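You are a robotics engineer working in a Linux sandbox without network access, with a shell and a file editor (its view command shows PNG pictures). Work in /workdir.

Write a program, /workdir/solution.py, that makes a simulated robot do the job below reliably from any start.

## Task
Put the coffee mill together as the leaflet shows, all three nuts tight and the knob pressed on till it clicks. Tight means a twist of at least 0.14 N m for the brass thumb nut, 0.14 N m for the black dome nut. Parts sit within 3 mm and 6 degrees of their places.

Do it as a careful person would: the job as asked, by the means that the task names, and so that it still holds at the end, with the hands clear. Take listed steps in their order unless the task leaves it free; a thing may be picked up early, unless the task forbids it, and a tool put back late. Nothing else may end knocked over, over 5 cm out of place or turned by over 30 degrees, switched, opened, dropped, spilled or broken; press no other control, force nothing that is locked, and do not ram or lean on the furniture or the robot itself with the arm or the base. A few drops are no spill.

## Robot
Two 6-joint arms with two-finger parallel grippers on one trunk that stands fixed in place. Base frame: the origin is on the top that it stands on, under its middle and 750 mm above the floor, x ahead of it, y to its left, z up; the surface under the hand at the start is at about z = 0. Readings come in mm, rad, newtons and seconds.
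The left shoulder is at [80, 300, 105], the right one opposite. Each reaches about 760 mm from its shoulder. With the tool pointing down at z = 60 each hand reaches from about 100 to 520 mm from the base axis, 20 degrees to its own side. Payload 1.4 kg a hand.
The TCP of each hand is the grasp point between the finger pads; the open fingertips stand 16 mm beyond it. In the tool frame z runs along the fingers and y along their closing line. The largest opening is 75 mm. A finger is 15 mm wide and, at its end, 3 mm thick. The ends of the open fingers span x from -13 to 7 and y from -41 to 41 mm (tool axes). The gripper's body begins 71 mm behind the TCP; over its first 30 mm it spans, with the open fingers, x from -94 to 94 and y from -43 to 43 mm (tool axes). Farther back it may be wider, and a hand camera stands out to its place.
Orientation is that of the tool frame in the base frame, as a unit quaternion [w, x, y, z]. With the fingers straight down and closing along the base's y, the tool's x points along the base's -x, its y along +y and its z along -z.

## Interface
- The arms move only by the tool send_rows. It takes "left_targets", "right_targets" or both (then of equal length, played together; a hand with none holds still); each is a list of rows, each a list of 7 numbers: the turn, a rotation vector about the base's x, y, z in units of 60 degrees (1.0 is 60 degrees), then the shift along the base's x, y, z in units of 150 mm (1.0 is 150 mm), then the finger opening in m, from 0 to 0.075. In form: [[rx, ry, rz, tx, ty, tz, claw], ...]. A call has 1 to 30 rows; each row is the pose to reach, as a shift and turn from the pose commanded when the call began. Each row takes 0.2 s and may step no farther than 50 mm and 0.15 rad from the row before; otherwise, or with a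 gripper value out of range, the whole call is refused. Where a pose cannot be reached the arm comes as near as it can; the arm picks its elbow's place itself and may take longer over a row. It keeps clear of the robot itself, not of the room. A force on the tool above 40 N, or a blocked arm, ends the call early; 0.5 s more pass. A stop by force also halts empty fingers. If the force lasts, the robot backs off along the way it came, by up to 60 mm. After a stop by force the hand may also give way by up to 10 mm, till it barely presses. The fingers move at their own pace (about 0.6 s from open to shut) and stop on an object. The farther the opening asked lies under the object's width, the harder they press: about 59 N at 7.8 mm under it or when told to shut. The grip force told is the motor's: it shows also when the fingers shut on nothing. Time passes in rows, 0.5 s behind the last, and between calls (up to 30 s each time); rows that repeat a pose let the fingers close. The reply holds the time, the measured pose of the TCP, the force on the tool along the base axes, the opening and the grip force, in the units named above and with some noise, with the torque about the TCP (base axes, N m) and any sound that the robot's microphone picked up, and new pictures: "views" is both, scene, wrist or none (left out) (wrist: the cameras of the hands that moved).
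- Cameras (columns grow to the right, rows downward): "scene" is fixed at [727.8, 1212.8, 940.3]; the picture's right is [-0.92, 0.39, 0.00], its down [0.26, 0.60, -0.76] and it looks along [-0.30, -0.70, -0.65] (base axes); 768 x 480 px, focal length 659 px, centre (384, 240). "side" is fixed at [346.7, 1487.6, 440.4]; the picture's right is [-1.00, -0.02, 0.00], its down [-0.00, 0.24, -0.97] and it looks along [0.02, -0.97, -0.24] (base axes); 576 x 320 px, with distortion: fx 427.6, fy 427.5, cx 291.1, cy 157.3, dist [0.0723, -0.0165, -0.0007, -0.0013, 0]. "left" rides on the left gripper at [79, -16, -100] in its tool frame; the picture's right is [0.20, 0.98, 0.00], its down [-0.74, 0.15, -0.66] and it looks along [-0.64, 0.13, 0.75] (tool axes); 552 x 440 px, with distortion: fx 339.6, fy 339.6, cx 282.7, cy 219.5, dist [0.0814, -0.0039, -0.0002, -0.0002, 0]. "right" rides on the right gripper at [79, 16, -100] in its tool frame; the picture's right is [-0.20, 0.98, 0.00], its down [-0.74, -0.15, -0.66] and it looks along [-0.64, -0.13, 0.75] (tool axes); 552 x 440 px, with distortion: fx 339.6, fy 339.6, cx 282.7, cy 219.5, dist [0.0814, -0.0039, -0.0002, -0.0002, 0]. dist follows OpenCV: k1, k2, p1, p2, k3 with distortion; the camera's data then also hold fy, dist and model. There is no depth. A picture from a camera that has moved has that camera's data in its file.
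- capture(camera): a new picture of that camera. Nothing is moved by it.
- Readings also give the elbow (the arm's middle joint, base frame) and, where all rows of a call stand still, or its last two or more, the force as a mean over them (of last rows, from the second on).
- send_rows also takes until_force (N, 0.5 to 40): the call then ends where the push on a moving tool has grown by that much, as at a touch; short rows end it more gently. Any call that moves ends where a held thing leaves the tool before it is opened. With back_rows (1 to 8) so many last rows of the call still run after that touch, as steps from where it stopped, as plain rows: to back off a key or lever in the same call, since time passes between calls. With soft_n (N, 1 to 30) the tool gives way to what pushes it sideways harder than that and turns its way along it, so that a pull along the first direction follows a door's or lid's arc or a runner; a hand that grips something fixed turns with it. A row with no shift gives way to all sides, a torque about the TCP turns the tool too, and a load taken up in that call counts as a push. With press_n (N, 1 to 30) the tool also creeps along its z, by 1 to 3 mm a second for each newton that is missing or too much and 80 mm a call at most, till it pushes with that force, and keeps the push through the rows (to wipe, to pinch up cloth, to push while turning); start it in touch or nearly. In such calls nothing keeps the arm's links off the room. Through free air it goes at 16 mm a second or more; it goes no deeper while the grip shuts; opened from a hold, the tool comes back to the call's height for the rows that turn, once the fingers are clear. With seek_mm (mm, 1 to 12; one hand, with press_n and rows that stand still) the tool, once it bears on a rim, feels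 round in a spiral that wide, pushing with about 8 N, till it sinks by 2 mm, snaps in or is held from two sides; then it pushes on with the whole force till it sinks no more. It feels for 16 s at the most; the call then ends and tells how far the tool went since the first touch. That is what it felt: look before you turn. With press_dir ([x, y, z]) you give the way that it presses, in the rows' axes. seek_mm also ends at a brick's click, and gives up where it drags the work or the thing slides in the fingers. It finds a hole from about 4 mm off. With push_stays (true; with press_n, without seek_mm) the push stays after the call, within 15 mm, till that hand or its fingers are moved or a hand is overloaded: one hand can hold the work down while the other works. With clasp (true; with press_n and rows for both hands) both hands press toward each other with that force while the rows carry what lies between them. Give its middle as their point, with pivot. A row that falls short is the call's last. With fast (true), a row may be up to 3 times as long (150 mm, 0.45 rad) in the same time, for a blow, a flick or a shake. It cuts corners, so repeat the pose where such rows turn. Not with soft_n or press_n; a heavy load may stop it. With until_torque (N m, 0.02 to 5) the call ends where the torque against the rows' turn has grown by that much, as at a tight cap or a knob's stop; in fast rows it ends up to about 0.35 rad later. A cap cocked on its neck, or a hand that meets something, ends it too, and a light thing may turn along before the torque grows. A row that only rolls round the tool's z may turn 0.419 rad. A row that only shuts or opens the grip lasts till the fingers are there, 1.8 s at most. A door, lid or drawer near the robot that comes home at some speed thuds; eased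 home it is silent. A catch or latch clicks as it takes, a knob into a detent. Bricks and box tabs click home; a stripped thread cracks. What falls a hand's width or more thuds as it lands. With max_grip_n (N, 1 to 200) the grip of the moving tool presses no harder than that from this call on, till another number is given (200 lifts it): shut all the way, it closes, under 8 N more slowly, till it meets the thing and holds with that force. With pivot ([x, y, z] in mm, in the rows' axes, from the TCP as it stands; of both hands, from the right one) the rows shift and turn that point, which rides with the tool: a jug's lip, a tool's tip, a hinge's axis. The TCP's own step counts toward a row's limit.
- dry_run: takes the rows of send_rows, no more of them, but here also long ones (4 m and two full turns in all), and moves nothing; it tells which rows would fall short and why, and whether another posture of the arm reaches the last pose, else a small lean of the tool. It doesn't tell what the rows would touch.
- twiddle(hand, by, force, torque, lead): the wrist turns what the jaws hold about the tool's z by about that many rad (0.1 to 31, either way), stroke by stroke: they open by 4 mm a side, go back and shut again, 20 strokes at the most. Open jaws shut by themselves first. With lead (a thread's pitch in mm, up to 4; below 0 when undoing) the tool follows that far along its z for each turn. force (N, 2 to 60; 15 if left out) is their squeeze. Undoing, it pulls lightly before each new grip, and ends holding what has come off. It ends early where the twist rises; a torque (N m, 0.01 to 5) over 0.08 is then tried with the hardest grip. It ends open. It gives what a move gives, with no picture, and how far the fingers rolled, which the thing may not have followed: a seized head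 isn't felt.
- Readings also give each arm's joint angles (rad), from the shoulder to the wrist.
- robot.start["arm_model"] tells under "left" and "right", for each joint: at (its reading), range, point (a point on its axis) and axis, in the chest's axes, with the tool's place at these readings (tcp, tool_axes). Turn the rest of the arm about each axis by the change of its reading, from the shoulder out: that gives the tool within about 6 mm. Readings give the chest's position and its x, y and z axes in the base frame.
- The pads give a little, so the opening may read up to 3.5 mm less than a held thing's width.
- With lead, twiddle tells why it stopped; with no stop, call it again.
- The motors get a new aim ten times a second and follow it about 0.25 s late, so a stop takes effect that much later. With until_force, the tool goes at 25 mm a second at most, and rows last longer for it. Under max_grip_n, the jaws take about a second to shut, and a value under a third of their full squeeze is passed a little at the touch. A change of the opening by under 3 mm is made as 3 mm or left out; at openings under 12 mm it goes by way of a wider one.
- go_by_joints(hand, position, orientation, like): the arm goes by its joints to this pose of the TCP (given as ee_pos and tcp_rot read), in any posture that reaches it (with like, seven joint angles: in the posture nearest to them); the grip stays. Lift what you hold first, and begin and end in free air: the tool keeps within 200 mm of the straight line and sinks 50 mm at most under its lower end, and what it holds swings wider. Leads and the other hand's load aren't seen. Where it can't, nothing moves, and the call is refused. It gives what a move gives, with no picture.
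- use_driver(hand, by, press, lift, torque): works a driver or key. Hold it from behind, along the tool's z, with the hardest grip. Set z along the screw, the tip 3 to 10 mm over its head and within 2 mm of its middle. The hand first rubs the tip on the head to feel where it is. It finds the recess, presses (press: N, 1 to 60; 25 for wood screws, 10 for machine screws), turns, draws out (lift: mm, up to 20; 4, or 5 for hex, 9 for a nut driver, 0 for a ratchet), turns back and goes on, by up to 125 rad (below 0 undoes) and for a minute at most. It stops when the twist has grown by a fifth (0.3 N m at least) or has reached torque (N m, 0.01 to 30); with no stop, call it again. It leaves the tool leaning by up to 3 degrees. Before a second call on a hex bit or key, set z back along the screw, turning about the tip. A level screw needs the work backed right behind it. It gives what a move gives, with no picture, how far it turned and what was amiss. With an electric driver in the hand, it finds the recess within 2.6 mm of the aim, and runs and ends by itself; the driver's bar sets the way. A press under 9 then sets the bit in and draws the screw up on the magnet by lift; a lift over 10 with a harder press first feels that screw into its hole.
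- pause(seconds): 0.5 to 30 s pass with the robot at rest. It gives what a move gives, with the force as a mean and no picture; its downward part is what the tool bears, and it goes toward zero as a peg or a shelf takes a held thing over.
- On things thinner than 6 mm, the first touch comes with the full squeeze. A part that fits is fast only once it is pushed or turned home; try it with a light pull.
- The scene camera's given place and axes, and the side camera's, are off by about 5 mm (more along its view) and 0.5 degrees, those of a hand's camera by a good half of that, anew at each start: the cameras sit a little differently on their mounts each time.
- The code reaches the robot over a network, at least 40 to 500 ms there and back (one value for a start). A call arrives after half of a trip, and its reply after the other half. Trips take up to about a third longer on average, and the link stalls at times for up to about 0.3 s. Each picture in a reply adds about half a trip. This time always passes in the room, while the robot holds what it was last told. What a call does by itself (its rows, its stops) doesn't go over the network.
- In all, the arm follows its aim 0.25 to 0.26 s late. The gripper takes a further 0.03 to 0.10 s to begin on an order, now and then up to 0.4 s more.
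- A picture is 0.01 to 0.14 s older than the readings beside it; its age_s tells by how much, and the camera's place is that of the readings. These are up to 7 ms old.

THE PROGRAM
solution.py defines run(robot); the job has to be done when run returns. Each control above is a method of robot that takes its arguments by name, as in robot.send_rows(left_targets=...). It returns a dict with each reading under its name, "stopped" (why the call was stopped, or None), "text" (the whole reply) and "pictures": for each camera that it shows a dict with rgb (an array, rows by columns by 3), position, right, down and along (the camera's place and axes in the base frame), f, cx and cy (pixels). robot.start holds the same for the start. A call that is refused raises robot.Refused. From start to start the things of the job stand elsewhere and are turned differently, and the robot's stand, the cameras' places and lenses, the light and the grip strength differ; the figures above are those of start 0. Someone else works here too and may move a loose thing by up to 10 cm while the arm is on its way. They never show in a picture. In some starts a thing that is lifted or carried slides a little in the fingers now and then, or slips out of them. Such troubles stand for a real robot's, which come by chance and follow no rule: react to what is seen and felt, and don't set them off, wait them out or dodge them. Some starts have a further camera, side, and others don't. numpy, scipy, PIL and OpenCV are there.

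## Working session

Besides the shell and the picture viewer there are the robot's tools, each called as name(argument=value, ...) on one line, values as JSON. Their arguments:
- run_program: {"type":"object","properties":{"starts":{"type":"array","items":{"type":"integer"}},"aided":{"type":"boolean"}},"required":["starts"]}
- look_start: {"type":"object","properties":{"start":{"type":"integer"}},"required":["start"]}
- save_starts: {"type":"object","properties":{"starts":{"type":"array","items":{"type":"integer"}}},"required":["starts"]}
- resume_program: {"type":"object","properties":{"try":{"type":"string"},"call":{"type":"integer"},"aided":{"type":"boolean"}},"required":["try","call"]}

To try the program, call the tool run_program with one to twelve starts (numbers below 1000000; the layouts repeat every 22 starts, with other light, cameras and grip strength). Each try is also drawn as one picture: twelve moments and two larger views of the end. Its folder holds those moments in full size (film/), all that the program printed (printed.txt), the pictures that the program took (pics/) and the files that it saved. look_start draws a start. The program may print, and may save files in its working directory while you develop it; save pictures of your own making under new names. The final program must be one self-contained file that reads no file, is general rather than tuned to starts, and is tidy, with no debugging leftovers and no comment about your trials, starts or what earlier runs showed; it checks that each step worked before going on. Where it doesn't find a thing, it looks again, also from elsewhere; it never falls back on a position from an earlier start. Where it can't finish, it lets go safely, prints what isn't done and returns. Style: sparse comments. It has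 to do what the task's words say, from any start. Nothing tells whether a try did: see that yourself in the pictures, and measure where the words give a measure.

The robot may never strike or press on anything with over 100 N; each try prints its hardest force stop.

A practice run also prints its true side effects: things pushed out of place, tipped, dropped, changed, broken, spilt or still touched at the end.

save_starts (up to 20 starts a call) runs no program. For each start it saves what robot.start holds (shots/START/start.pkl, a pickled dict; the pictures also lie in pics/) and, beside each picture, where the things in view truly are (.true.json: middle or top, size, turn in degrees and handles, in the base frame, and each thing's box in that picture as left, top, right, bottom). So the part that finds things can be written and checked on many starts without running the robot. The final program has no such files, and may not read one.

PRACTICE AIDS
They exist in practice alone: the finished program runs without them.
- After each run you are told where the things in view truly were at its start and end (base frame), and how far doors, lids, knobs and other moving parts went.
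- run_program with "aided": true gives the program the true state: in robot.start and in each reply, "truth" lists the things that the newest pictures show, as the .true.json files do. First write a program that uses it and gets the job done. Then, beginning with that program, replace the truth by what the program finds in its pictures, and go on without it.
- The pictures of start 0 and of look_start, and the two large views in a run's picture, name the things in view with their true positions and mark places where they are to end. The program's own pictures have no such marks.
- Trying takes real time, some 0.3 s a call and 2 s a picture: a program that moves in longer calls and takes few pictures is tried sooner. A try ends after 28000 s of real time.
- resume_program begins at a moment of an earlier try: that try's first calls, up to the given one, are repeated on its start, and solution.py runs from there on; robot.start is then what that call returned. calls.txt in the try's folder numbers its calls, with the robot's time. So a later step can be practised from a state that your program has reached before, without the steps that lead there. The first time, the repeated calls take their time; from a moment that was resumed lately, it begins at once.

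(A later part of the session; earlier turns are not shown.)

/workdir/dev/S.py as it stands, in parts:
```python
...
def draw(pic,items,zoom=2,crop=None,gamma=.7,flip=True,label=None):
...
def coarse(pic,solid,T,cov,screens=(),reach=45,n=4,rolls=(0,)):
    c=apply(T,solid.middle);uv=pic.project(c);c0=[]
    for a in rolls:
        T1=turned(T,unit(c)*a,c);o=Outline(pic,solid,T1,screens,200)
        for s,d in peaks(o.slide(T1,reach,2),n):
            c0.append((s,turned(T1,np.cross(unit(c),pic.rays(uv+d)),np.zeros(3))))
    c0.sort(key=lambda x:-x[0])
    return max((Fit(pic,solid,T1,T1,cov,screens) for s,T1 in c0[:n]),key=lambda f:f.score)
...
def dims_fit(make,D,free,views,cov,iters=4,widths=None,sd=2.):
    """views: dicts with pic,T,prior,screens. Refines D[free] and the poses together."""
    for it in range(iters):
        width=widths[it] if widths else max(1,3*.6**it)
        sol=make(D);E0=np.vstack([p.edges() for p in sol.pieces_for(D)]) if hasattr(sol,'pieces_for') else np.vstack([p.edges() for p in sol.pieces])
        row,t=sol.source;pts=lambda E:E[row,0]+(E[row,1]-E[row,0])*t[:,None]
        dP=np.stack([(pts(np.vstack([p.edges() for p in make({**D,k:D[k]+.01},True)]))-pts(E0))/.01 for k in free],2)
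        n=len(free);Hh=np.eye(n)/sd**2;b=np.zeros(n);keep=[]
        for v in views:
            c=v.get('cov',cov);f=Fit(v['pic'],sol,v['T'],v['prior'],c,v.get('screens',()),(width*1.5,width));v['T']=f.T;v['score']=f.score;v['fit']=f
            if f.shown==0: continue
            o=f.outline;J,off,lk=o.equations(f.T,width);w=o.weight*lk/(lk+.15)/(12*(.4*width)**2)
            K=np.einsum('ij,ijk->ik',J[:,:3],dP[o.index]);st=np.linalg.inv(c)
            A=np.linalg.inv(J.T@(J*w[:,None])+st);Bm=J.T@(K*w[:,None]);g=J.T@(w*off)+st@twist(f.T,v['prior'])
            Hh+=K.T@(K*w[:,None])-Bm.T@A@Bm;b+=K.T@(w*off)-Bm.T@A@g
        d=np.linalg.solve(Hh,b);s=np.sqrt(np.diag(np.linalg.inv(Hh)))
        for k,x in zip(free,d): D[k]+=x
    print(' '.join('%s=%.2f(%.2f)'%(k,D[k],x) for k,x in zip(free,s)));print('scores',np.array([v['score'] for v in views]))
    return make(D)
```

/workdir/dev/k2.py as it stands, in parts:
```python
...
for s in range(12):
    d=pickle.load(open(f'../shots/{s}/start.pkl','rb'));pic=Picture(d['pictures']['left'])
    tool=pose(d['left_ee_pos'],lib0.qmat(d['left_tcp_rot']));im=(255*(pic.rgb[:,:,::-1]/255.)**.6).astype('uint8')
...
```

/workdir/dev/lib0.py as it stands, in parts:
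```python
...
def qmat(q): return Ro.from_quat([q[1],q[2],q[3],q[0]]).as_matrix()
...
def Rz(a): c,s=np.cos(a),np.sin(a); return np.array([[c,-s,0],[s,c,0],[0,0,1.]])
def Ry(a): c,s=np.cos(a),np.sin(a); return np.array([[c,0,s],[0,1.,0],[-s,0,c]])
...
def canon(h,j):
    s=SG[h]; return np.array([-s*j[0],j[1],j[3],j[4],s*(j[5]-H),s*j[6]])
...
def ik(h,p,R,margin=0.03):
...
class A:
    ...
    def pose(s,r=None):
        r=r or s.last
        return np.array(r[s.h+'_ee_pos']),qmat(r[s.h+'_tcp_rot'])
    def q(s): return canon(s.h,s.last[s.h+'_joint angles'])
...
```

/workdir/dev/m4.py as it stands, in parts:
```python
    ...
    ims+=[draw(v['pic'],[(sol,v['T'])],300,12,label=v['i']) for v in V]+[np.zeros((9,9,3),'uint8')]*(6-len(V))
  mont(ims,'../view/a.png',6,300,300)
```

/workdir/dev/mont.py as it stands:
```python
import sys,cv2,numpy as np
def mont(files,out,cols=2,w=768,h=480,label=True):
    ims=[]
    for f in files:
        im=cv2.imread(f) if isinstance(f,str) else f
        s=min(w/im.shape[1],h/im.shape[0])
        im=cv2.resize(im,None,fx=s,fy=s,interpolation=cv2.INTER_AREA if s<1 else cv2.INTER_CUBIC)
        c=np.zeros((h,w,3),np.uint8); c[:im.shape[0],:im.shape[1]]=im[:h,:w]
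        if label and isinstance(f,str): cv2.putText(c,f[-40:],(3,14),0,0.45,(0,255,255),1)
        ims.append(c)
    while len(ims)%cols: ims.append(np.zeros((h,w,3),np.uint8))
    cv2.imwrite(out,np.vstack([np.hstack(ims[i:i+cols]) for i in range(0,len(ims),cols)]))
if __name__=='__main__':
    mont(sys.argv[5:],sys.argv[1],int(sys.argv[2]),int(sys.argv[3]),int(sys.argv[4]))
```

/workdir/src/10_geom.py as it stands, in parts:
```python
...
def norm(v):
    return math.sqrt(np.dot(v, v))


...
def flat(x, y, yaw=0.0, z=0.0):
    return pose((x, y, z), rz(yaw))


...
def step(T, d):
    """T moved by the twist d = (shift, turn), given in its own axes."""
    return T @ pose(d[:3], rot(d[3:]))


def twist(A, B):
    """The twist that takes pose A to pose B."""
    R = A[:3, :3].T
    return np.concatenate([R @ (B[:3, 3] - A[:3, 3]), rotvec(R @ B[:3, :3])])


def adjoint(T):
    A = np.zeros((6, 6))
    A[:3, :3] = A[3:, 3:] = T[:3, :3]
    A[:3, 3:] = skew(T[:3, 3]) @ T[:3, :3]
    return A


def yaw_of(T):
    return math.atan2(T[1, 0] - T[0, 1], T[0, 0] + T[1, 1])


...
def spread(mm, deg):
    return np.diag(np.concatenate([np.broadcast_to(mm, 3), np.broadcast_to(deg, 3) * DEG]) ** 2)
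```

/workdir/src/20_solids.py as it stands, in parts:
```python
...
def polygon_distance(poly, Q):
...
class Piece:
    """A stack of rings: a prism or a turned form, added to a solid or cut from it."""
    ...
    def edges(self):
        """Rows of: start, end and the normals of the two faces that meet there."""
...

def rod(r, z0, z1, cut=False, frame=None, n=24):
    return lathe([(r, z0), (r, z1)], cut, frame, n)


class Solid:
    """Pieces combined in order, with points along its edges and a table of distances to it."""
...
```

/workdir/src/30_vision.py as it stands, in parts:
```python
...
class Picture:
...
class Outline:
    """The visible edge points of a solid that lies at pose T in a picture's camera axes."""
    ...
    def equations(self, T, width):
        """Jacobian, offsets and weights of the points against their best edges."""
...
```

View /workdir/view/a.png

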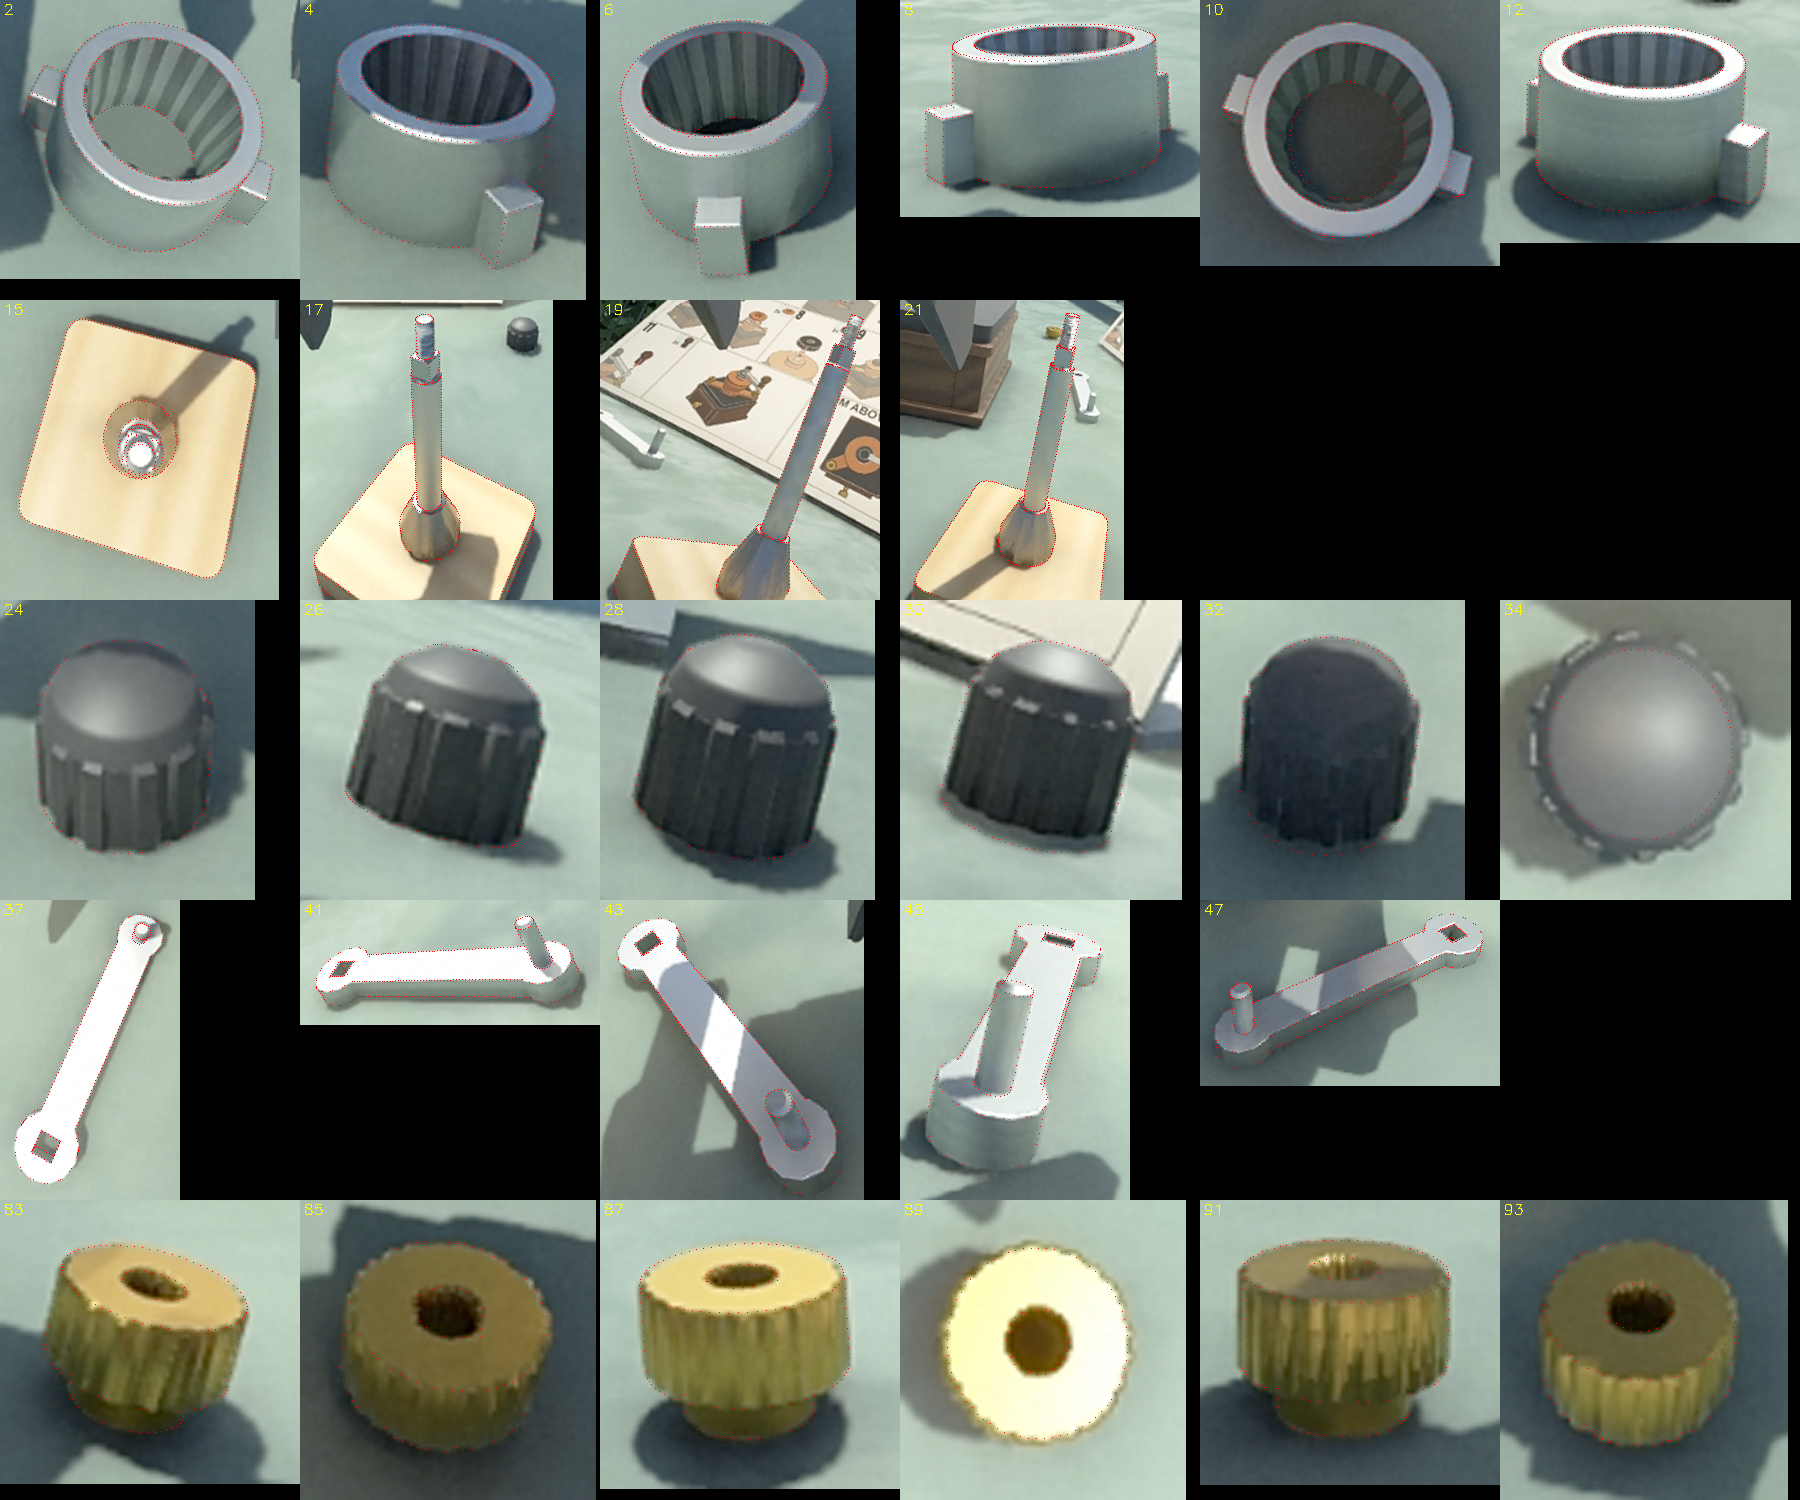

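```bash
cd /workdir/dev
time python m4.py drawer knob wheel hopper
```

```text
drawer
w=44.77(0.04) y0=-39.77(0.11) h=35.44(0.06) t=4.85(0.02) f=3.93(0.08) py=-47.49(0.12) ph=41.21(0.08) pz=-0.60(0.13) kz=20.86(0.11) kr=8.27(0.09) k0=-58.01(0.16) k1=-64.03(0.17) sr=4.08(0.09)
scores [0.57 0.78 0.77 0.79 0.79 0.75]
[1.85 1.67 0.92 0.79 0.83 0.89 1.08 0.91 0.8  0.95 0.83 1.02]
knob
r0=9.91(0.08) r1=9.94(0.08) z1=18.44(0.25) r2=14.43(0.10) z2=26.73(0.23) r3=13.46(0.11) z3=33.69(0.20) r4=6.91(0.36) z4=38.39(0.30) b=3.48(0.09)
scores [0.78 0.81 0.7  0.77 0.73 0.7 ]
wheel
R=20.64(0.16) b=6.12(0.05)
scores [0.6  0.65 0.5  0.54 0.5  0.56]
[1.84 1.32]
hopper
fr=34.34(0.05) ft=4.30(0.04) er=13.03(0.03) eb=3.89(0.06) r0=25.84(0.10) r1=40.80(0.04) z1=36.27(0.10) ri=37.57(0.04) rb=18.25(0.05) hr=9.60(0.04) hb=5.78(0.04) hz=36.65(0.09) bw=2.39(0.03) bz=38.14(0.07) ht=45.84(0.05)
scores [0.63 0.65 0.73 0.64 0.77 0.67]
real	0m29.522s
user	0m41.094s
sys	0m1.268s
```

View /workdir/view/a.png

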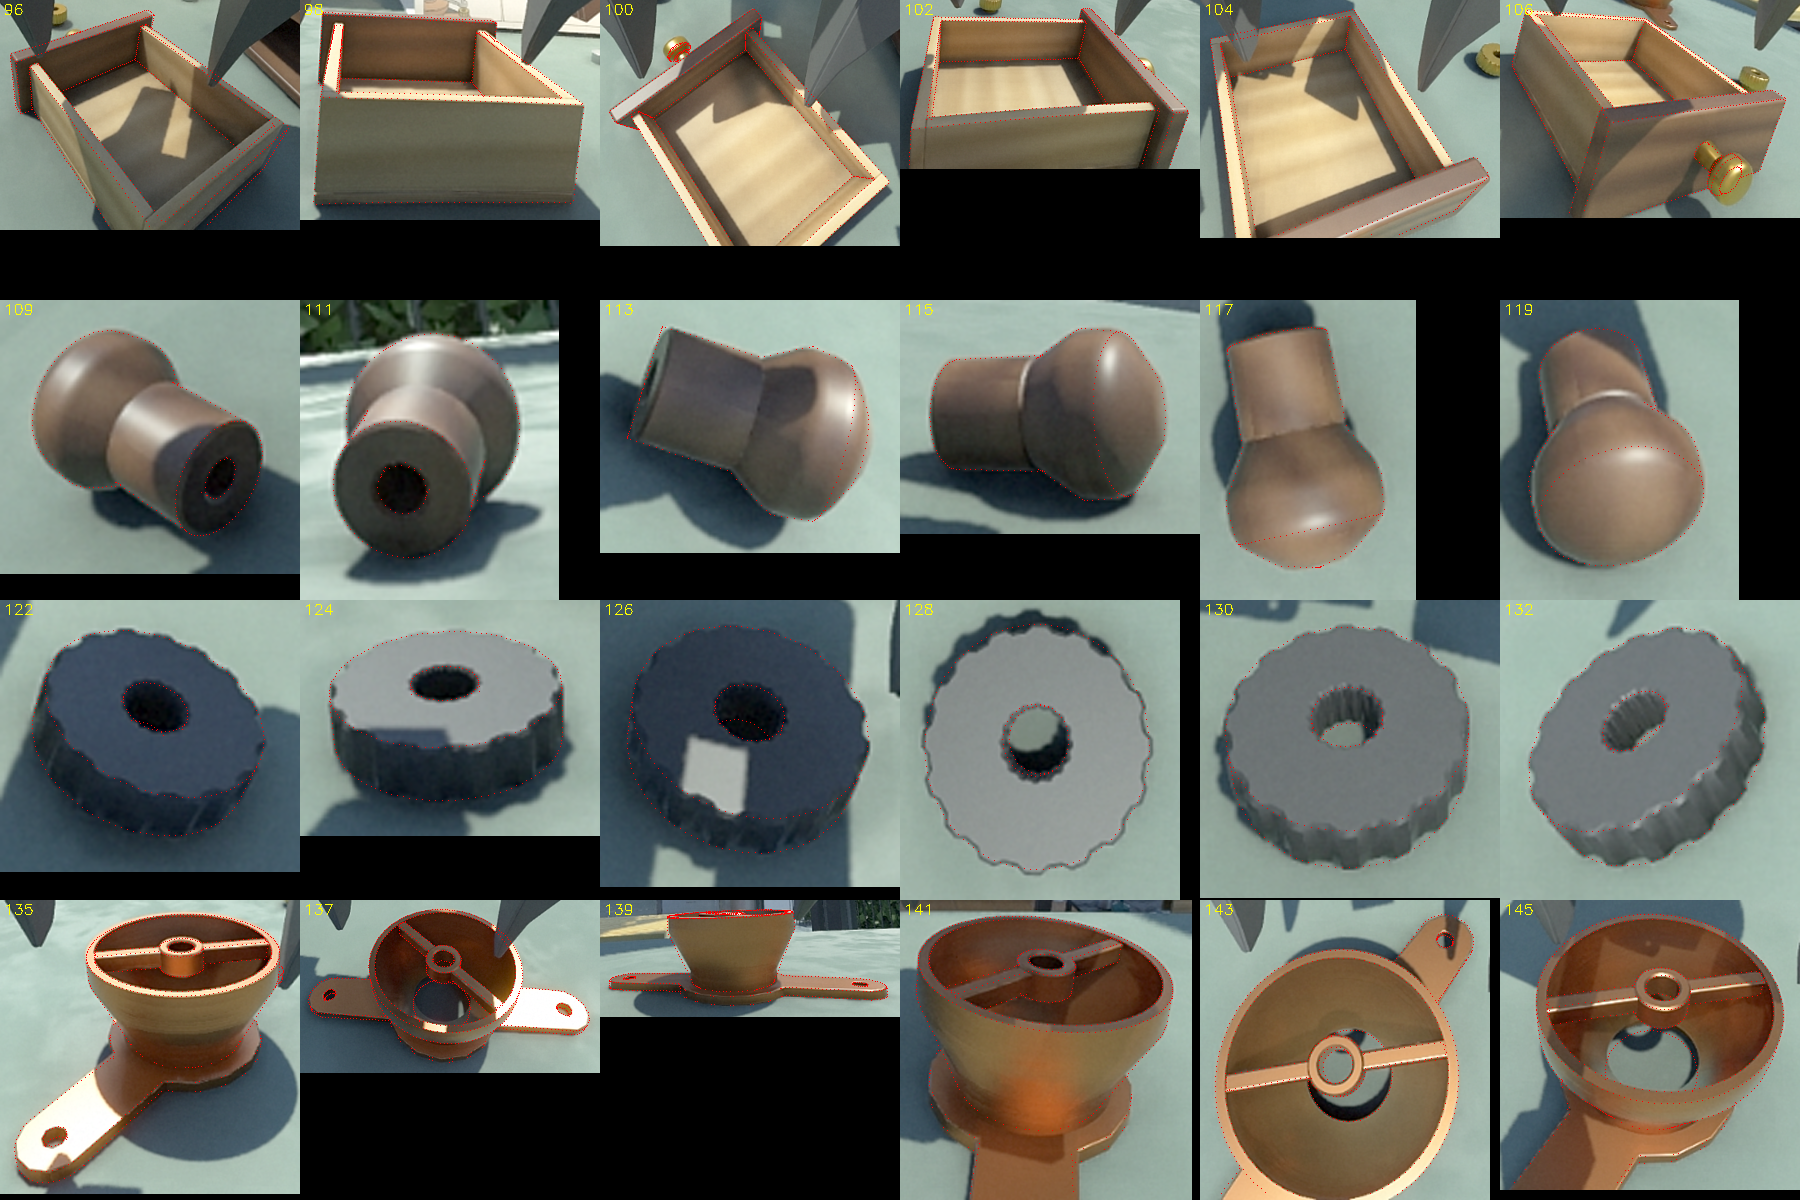

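```bash
cd /workdir/dev
python f2.py; cat > v3.py <<'E'
from S import *
L=pickle.load(open('../runs/009_start11/log.pkl','rb'))
ims=[]
for i in (2,8):
    pic=Picture(L[i]['r']['pictures']['left']);im=(255*np.clip(pic.rgb[130:,:,::-1]/150.,0,1)**.6).astype('uint8');print(L[i]['r']['left_width'])
    ims.append(cv2.resize(im,None,fx=1.8,fy=1.8,interpolation=cv2.INTER_CUBIC))
cv2.imwrite('../view/b.png',np.hstack(ims))
E
python v3.py
```

```text
tipA out [ 4.59 -1.65 14.08]
tipA in [ 2.78  0.48 16.04]
kinkA [  2.29  -7.04 -10.73]
padA [  3.35  -3.39 -53.87]
baseA in [  6.07  -3.27 -62.72]
tipB in [ 3.59  1.24 15.63]
tipB out [ 6.02  2.24 12.54]
shoulderB [-7.91  1.25 15.83]
kinkB [  3.29   8.1  -10.59]
padB [  5.38   3.97 -54.76]
baseB in [  5.8    5.46 -64.47]
baseB out [  3.69  24.32 -63.48]
kink2B [  5.81  22.04 -49.07]
rack [  2.05 -32.47 -63.28]
rack corner [  3.48  24.78 -68.9 ]
B far [array([ 5.32, 37.45, 12.94]), array([-6.17, 37.45, 12.94]), array([-25.7 ,  37.45, -11.55]), array([-44.31,  37.45, -39.56])]
B near [array([ 6.6 , 37.45, 10.85]), array([  9.65,  37.45, -24.26]), array([ 11.64,  37.45, -56.5 ]), array([ 12.7 ,  37.45, -67.84])]
A far [array([  0.09, -37.45,  18.62]), array([-11.63, -37.45,  18.72]), array([-34.31, -37.45, -16.69]), array([-53.5 , -37.45, -51.77])]
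A near [array([  2.72, -37.45,  15.22]), array([ 10.07, -37.45, -32.08]), array([ 13.34, -37.45, -60.08]), array([ 15.37, -37.45, -67.62])]
[ -73.1  -286.21  -83.64]
[   8.07 -294.2   -83.29]
[278.69 -93.52 -85.37]
74.9
22.0
```

View /workdir/view/b.png

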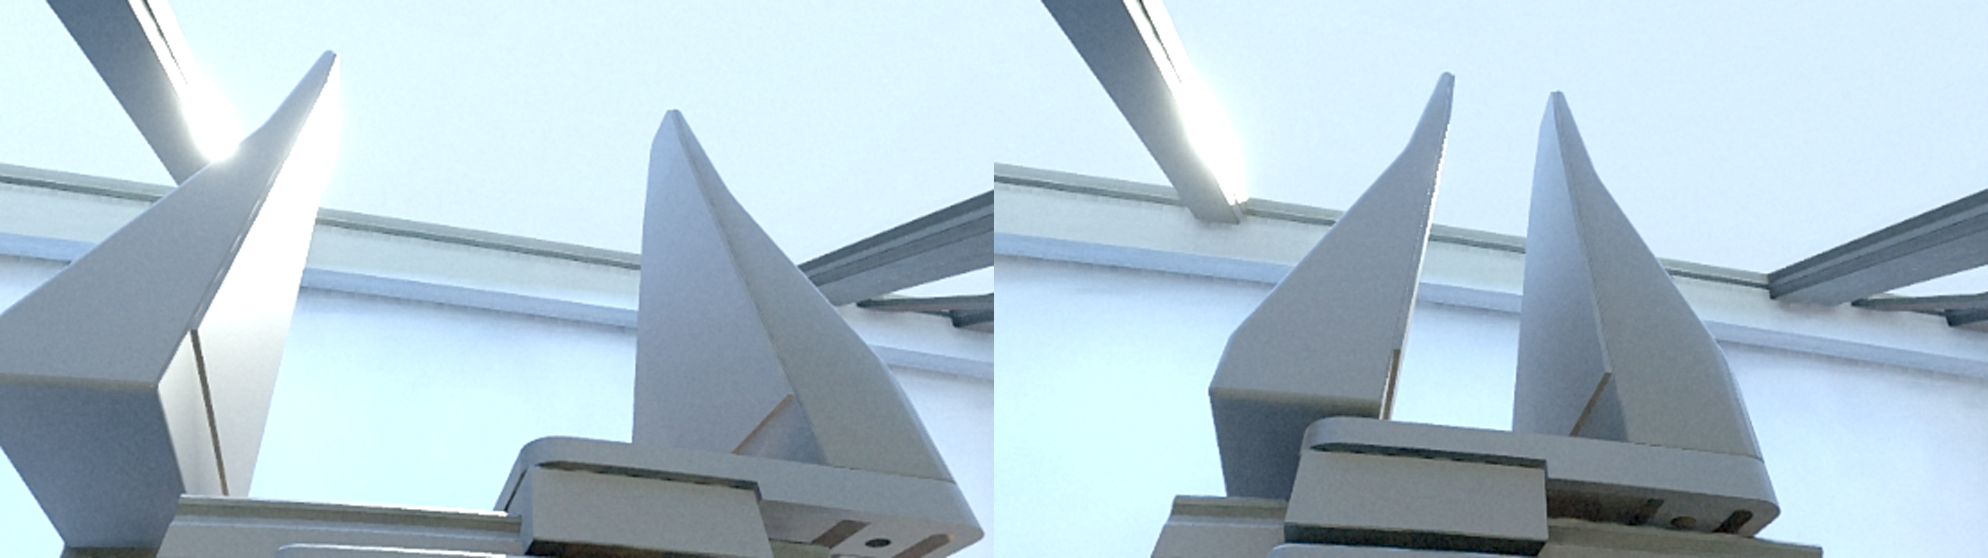

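View /workdir/view/a.png

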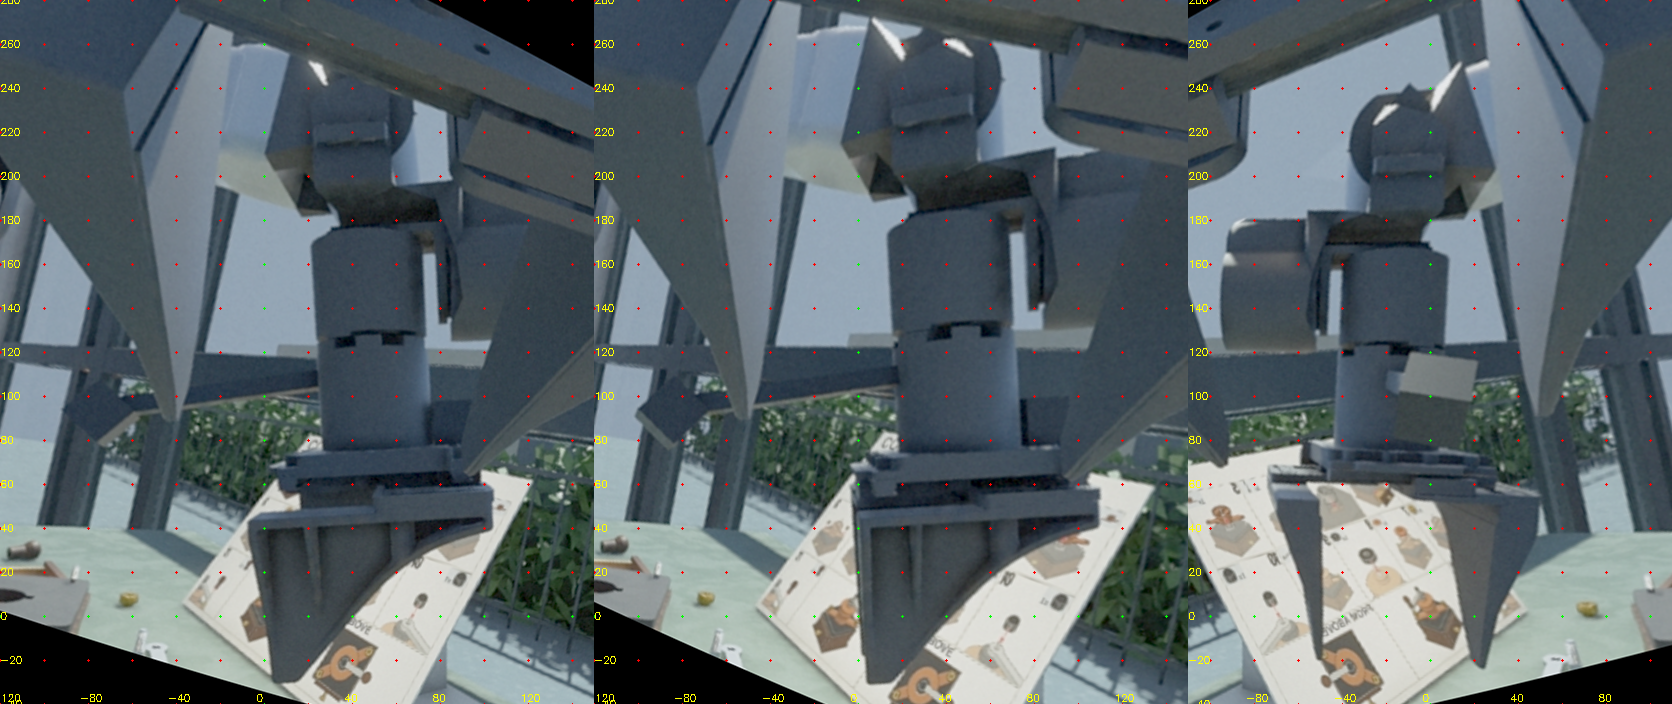

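```bash
cd /workdir/dev; python - <<'E'
s=open('../src/20_solids.py').read()
s=s.replace('''def rod(r''','''def loft(sections, cut=False, frame=None):
    """Rectangles (x0, x1, y0, y1, z), joined in the order of their z."""
    rings = np.array([[(x0, y0, z), (x1, y0, z), (x1, y1, z), (x0, y1, z)] for x0, x1, y0, y1, z in sections], float)
    x0, x1, y0, y1, z = np.array(sections, float).T
    front, side = (np.vstack([np.c_[b, z], np.c_[a, z][::-1]]) for a, b in ((x0, x1), (y0, y1)))
    return Piece(rings, lambda P: np.maximum(polygon_distance(front, P[:, ::2]), polygon_distance(side, P[:, 1:])),
                 cut, frame)


def rod(r''')
open('../src/20_solids.py','w').write(s)
E
cat > f3.py <<'E'
from S import *
import lib0
from scipy.optimize import least_squares
L=pickle.load(open('../runs/009_start11/log.pkl','rb'))
D=dict(xt=4.5,xb=5.,at=-9,ak=-27,a2=-47,yt=2.5,yk=7.5,y2=22,yb=24,zk=-10.6,z2=-49,zb=-64,i2=3.5,it=0.,zt=16)
def finger(D,s):
    g=type('o',(),D);X=lambda z:g.xt+(g.xb-g.xt)*(g.zt-z)/80;I=lambda z:g.it+g.i2*(g.zt-z)/70
    S=[(-75,X(g.zb),I(g.zb),g.yb,g.zb),(g.a2,X(g.z2),I(g.z2),g.y2,g.z2),(g.ak,X(g.zk),I(g.zk),g.yk,g.zk),(g.at,g.xt,g.it,g.yt,g.zt)]
    return [loft([(a,b,c,d,z) if s>0 else (a,b,-d,-c,z) for a,b,c,d,z in S])]
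def view(r,h):
    pic=Picture(r['pictures'][h]);return dict(pic=pic,w=r[h+'_width'],T=inv(pic.given)@pose(r[h+'_ee_pos'],lib0.qmat(r[h+'_tcp_rot'])),h=h)
groups=[[view(L[i]['r'],'left') for i in range(2,11,2)],[view(L[i]['r'],'right') for i in (15,17,21)]]
for s in range(14):
    d=pickle.load(open(f'../shots/{s}/start.pkl','rb'))
    for h in('left','right'): groups.append([view(d,h)])
for g in groups:
    for v in g: v['prior']=g[0]['T']
def pair(D,w): return [Piece(p.rings,p.local_distance,False,pose((0,s*w/2,0))) for s in(1,-1) for p in finger(D,s)]
def solid(D,w):
    s=Solid(pair(D,w),1.,1.);k=(s.P[:,2]>-48)|((s.P[:,2]>-60)&(s.P[:,0]>-5))
    for a in('P','T','N1','N2','length','sharp'): setattr(s,a,getattr(s,a)[k])
    s.source=tuple(x[k] for x in s.source);return s
free=[k for k in D if k not in()]
Ts=[g[0]['T'] for g in groups]
for it,width in enumerate((5,4,3,2,1.5,1.2,1,1)):
    cache={};n=len(free);Hh=np.eye(n)/2.**2;b=np.zeros(n);out=[]
    for gi,g in enumerate(groups):
        P0=g[0]['prior'];A_=adjoint(inv(P0));cov=A_@spread((2,2,3.5),.35)@A_.T;st=np.linalg.inv(cov)
        if it==0:
            w=round(g[0]['w'],1);cache[w]=cache.get(w) or (solid(D,w),None);Ts[gi]=coarse(g[0]['pic'],cache[w][0],P0,cov,reach=14,n=2).T
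        for rep in range(4):
            Js,Ks,os_,ws,sc=[],[],[],[],[]
            for v in g:
                w=round(v['w'],1)
                if w not in cache or cache[w][1] is None:
                    sol=solid(D,w);row,t=sol.source;pts=lambda D:(lambda E:E[row,0]+(E[row,1]-E[row,0])*t[:,None])(np.vstack([p.edges() for p in pair(D,w)]))
                    cache[w]=sol,np.stack([(pts({**D,k:D[k]+.01})-pts(D))/.01 for k in free],2)
                sol,dP=cache[w]
                if rep==0: v['o']=Outline(v['pic'],sol,Ts[gi])
                o=v['o'];J,off,lk=o.equations(Ts[gi],width);v['sol']=sol
                Js.append(J);Ks.append(np.einsum('ij,ijk->ik',J[:,:3],dP[o.index]));os_.append(off);ws.append(o.weight*lk/(lk+.15)/(12*(.4*width)**2));sc.append(o.weight@lk/o.shown)
            J,K,off,w=np.vstack(Js),np.vstack(Ks),np.concatenate(os_),np.concatenate(ws)
            A=np.linalg.inv(J.T@(J*w[:,None])+st);gv=J.T@(w*off)+st@twist(Ts[gi],P0)
            if rep<3: Ts[gi]=step(Ts[gi],A@gv)
        Bm=J.T@(K*w[:,None]);Hh+=K.T@(K*w[:,None])-Bm.T@A@Bm;b+=K.T@(w*off)-Bm.T@A@gv
        out.append(np.r_[twist(inv(P0),inv(Ts[gi]))*[1,1,1,57.3,57.3,57.3],np.mean(sc)])
    d=np.linalg.solve(Hh,b);s=np.sqrt(np.diag(np.linalg.inv(Hh)))
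    for k,x in zip(free,d): D[k]+=x
print(' '.join('%s=%.2f(%.2f)'%(k,D[k],x) for k,x in zip(free,s)));out=np.array(out);print(out[:12]);print(out.mean(0),out.std(0))
mont([draw(v['pic'],[(v['sol'],Ts[gi])],1.6,(0,130,552,440),.5,False) for gi,v in((0,groups[0][0]),(0,groups[0][3]),(1,groups[1][1]),(2,groups[2][0]))],'../view/a.png',2,884,496)
E
time python f3.py
```

```text
xt=5.88(0.44) xb=5.63(0.43) at=-5.36(0.45) ak=-30.83(0.44) a2=-63.52(0.44) yt=2.61(0.04) yk=7.24(0.04) y2=22.92(0.04) yb=22.84(0.05) zk=-11.24(0.49) z2=-48.70(0.48) zb=-64.16(2.00) i2=3.98(0.04) it=-0.53(0.03) zt=14.68(0.49)
[[-0.04 -2.37 -0.39 -0.29 -0.16  0.33  0.75]
 [ 1.02  1.12 -6.63 -0.19 -0.05  0.31  0.68]
 [ 2.19  1.76 -1.58  0.08 -0.42  0.15  0.71]
 [ 0.92 -0.35  1.26  0.12  0.89 -0.56  0.78]
 [ 1.78  3.44  0.52  0.27 -0.34  0.41  0.72]
 [ 2.05 -1.71  6.05  0.22 -0.1   0.15  0.83]
 [ 1.37  0.74 -1.1   0.3   0.39 -0.02  0.73]
 [-1.23 -1.77  0.66  0.25  1.37 -0.39  0.8 ]
 [ 0.43  1.5   5.29  0.65 -0.72  0.31  0.77]
 [-1.83 -0.5  -2.49  0.71  0.87 -0.03  0.76]
 [-2.77  0.78  6.44  0.09 -0.69  0.03  0.69]
 [-1.23  0.44  1.79 -0.04 -0.07 -0.37  0.85]]
[0.45 0.04 0.05 0.12 0.1  0.1  0.77] [1.88 1.75 3.11 0.23 0.53 0.28 0.04]
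real	0m43.504s
user	1m21.165s
sys	0m1.984s
```

View /workdir/view/a.png

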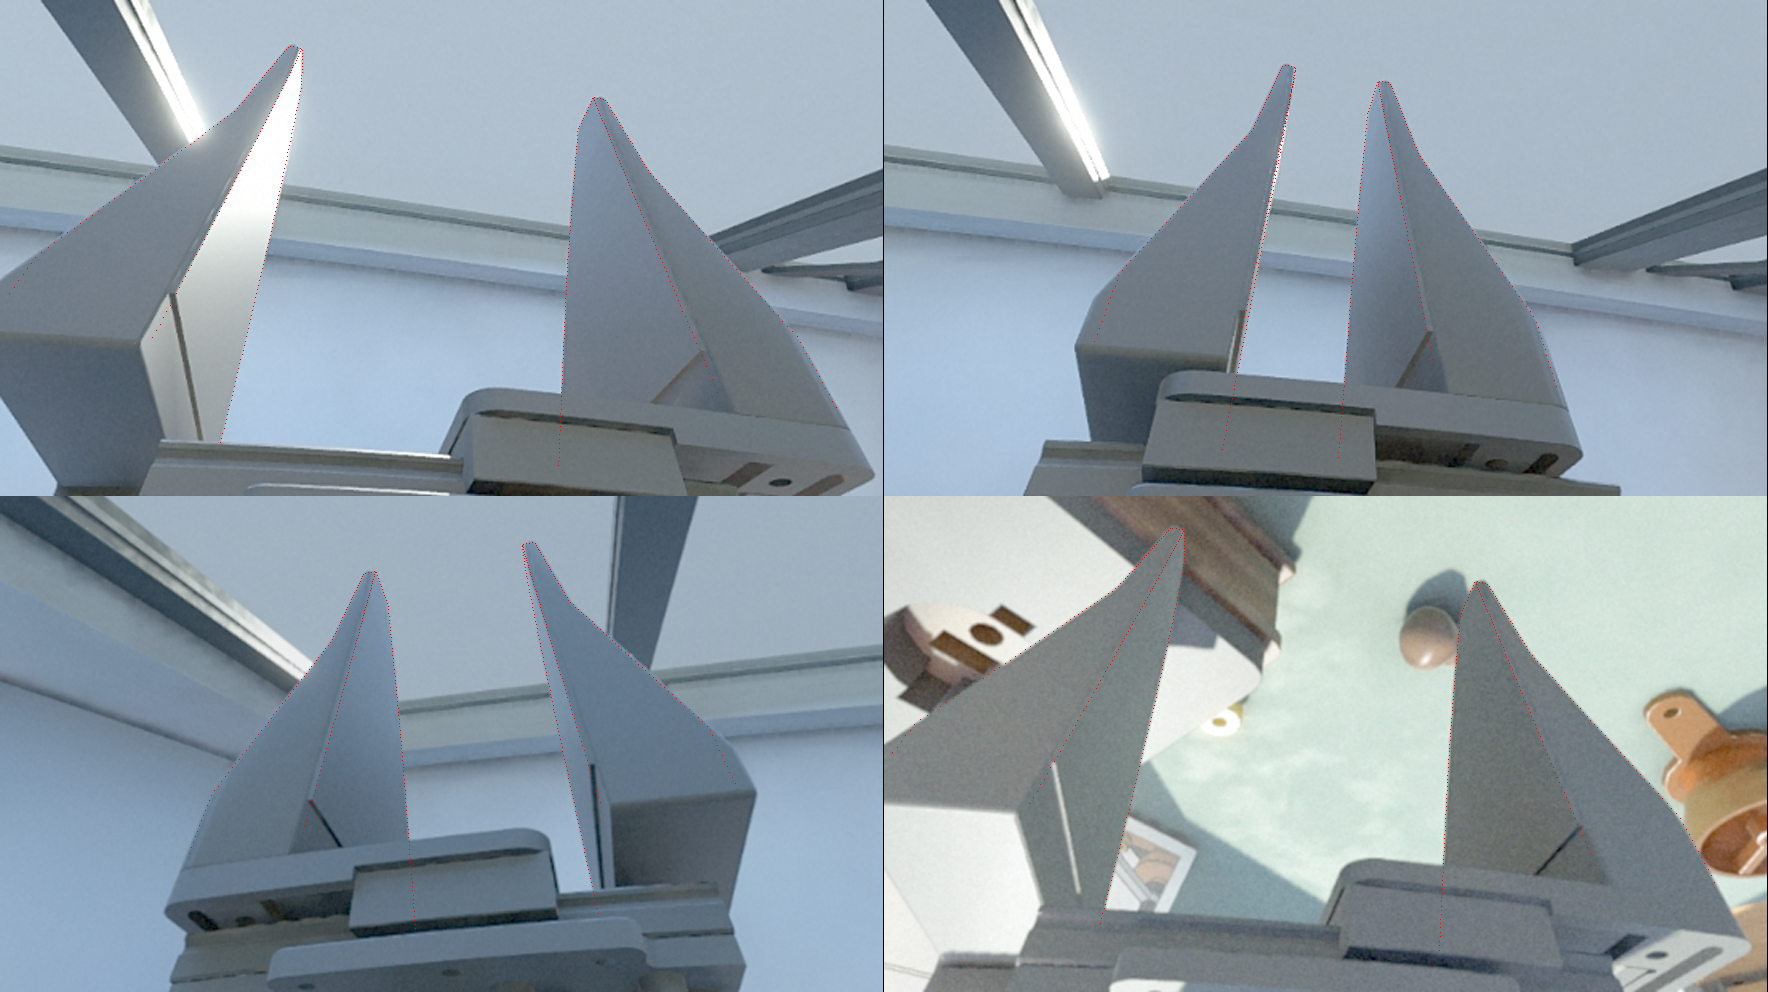

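```bash
cd /workdir/dev
cat > k3.py <<'E'
from S import *
import lib0,m4
from scipy.optimize import least_squares
L=m4.L;data=[]
obj={'body':(flat(225,406,158*DEG)@pose((0,-1,0)),pickle.load(open('m3.pkl','rb')))}
for n in('ring','spindle','crank','nut','drawer','hopper','dome'): obj[n]=(m4.M[n][4],pickle.load(open(f'm4_{n}.pkl','rb'))[1])
names=list(obj)
for k,n in enumerate(names):
  for i,(T,info) in obj[n][1].items():
    if i==96: continue
    r=L[i]['r'];q=lib0.ik('left',np.array(r['left_ee_pos']),lib0.qmat(r['left_tcp_rot']),-.2);q=lib0.canon('left',r['left_joint angles'])
    pic=Picture(r['pictures']['left']);X=inv(pose(r['left_ee_pos'],lib0.qmat(r['left_tcp_rot'])))@pic.given
    dq=q-lib0.ik('left',L[i]['p'],L[i]['R'],-.1)
    C=np.linalg.inv(info+np.linalg.inv(spread(50,300)));A=adjoint(inv(T));d=norm(T[:3,3]);size={'body':70,'ring':22,'spindle':40,'crank':50,'nut':11,'drawer':60,'hopper':50,'dome':11}[n]
    C=C+A@spread((.2,.2,.2+.1*d/size),.05)@A.T
    data.append((i,k,q,X,T,dq,np.linalg.cholesky(np.linalg.inv(C)).T))
X=data[0][3]@pose((0,-2.4,-.4),rot(vec(-.29,-.16,.33)*DEG))
def grav(q):
    p,R,P=lib0.fk('left',q,True);c=[(P[0]+P[1])/2,(P[1]+P[2])/2,P[3],P[3]+R@[0,0,80]];m=[1.5,1.,.8,.8]
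    W=lib0.Rz(q[0]);ay=W[:,1];ax=W@lib0.Ry(q[1]+q[2]+q[3]-PI)@[1,0,0]
    t=lambda o,a,k:sum(a@np.cross(c[j]-o,[0,0,-m[j]*9.8e-3]) for j in range(k,4))
    return vec(0,t(P[0],ay,0),t(P[1],ay,1),t(P[2],ay,2),t(P[3],ax,3),0)
def fk(q,E):
    T=step(pose((60,300,105)),E[0])@pose(R=rz(q[0]))@pose((20,0,0));T=step(T,E[1])@pose(R=ry(q[1]))@pose((0,0,264.03))
    T=step(T,E[2])@pose(R=ry(q[2]-PI/2))@pose((244.98,0,60.03));T=step(T,E[3])@pose(R=ry(q[3]-PI/2))@pose((0,0,-74))
    T=step(T,E[4])@pose(R=rx(q[4]));T=step(T,E[5])@pose(R=rz(q[5]));return step(T@pose((-44,0,-166.3),lib0.DOWN),E[6])
Gs=[grav(d[2]) for d in data];qm=np.mean([d[2] for d in data],0)
blocks=dict(off=[.05]*6,sag=[.02]*6,play=[.01]*6,playg=[.01]*6,gain=[.05]*6,quad=[.03]*6,base=[5]*3+[.03]*3,tool=[10]*3+[.03]*3,links=([4]*3+[.02]*3)*5,cross=[.03]*36,obj=[.35,.35,.005]*len(names))
def fit(use,show=False):
    use=['off','obj']+use.split();sd=np.concatenate([blocks[u] for u in use])
    def res(x,full=False):
        x=x*sd;P={k:np.zeros(len(v)) for k,v in blocks.items()};o=0
        for u in use: P[u]=x[o:o+len(blocks[u])];o+=len(blocks[u])
        out=[];raw=[];E=np.vstack([P['base'],P['links'].reshape(5,6),P['tool']])
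        for (i,k,q,_,T,dq,W),G in zip(data,Gs):
            qq=q+P['off']+P['sag']*G+P['play']*np.tanh(dq/.003)+P['playg']*np.tanh(G/.05)+P['gain']*(q-qm)+P['quad']*(q-qm)**2+P['cross'].reshape(6,6)@(q-qm)
            o=P['obj'][3*k:3*k+3];d=twist(fk(qq,E)@X@T,obj[names[k]][0]@flat(*o))
            if names[k] in('nut','dome'):
                B=obj[names[k]][0]@flat(*o);M=fk(qq,E)@X@T;d=twist(M,B@flat(0,0,yaw_of(inv(B)@M)))
            out.append(W@d);raw.append(d*[1,1,1,57.3,57.3,57.3])
        if full: return np.array(out),np.array(raw),P
        return np.r_[np.ravel(out),x/sd]
    s=least_squares(res,np.zeros(len(sd)),loss='soft_l1',f_scale=3,max_nfev=8);w,r,P=res(s.x,True)
    print('==',use[2:],'chi %.2f'%np.sqrt((w**2).mean()),'body rms',np.sqrt((r[:16]**2).mean(0)))
    for u in use:
        if u!='obj' and (show or len(P[u])==6): print('   ',u,(P[u]/np.where(np.array(blocks[u])<1,DEG,1)).reshape(-1,6).squeeze())
if __name__=='__main__':
  for u in sys.argv[1:]: fit(u,True)
E
time python k3.py '' sag gain tool base 'sag gain' 'sag gain quad' 'sag tool' 'sag links tool base' 'sag cross'
```

```text
== [] chi 10.63 body rms [5.42 2.55 5.74 0.63 0.54 0.14]
    off [-0.48 -0.89  0.35 -1.38  2.42  0.95]
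== ['sag'] chi 10.93 body rms [6.55 2.49 2.58 0.58 0.43 0.15]
    off [-0.31 -2.22 -0.03 -0.84  2.42  0.35]
    sag [0.   0.19 0.03 0.08 0.04 0.  ]
== ['gain'] chi 6.54 body rms [3.39 2.63 2.58 0.65 0.29 0.44]
    off [-0.6  -1.19  0.32 -0.92  2.55  0.52]
    gain [ 1.03  1.83  0.04 -0.85 -0.35 -0.08]
== ['tool'] chi 10.69 body rms [5.01 0.97 3.58 0.5  0.54 0.14]
    off [-0.55 -0.99  1.93 -2.94  2.45  0.68]
    tool [ 0.94  0.56 -9.3  -0.19  0.13 -0.26]
== ['base'] chi 5.06 body rms [2.65 2.33 3.66 0.45 0.46 0.21]
    off [-0.45  0.99 -0.39 -2.11  2.93  0.42]
    base [-11.09  -3.16   1.86  -0.1   -0.94  -0.16]
== ['sag', 'gain'] chi 8.24 body rms [5.92 2.57 2.69 0.6  0.38 0.44]
    off [-0.49 -1.48 -0.02 -0.84  2.39  0.22]
    sag [0.   0.06 0.05 0.09 0.   0.  ]
    gain [ 1.04  1.18 -0.03 -0.45 -0.11 -0.12]
== ['sag', 'gain', 'quad'] chi 8.15 body rms [5.76 2.55 2.63 0.63 0.4  0.39]
    off [-0.37 -1.45 -0.02 -0.81  2.37  0.04]
    sag [-0.    0.06  0.05  0.09  0.   -0.  ]
    gain [ 1.03  1.15 -0.03 -0.45 -0.11 -0.07]
    quad [-0.21 -0.08  0.04  0.02  0.15  0.06]
== ['sag', 'tool'] chi 10.96 body rms [6.48 1.95 1.92 0.61 0.47 0.15]
    off [-0.31 -1.94 -0.01 -0.76  2.36  0.26]
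    sag [-0.    0.17  0.    0.04  0.03  0.  ]
    tool [ 0.79  0.38 -0.79 -0.06 -0.09 -0.1 ]
== ['sag', 'links', 'tool', 'base'] chi 7.33 body rms [4.3  1.67 2.11 0.44 0.3  0.15]
    off [-0.25 -0.74 -0.2  -0.79  1.54  0.48]
    sag [ 0.    0.12 -0.06  0.11  0.04  0.  ]
    links [[-0.5   0.08 -0.2   0.1  -0.12 -0.04]
 [-0.23  0.08 -0.1   0.12 -0.03 -0.13]
 [-0.36  0.08 -0.36  0.3  -0.13 -0.09]
 [-0.52  0.08 -0.07  0.25 -0.18 -0.02]
 [-0.52  0.34  0.19  0.25 -0.16  0.08]]
    tool [ 0.51  0.73 -1.22 -0.1   0.08 -0.19]
    base [-3.76 -1.02 -0.33 -0.13 -0.29 -0.09]
== ['sag', 'cross'] chi 7.78 body rms [4.92 1.83 2.88 0.67 0.4  0.26]
    off [-0.2  -1.39  0.   -0.73  2.04 -0.03]
    sag [ 0.    0.07  0.03  0.07 -0.01  0.  ]
    cross [[ 0.84 -0.18 -0.01  0.12  0.   -0.06]
 [ 0.18  0.4  -0.31 -0.07 -0.28  0.06]
 [ 0.11  0.17 -0.04 -0.2  -0.16  0.03]
 [-0.14 -0.11  0.19 -0.19 -0.01  0.02]
 [ 0.29 -0.19  0.06  0.18 -0.01 -0.08]
 [-0.33 -0.11  0.08 -0.01  0.14 -0.02]]
real	0m25.871s
user	0m33.028s
sys	0m0.048s
```

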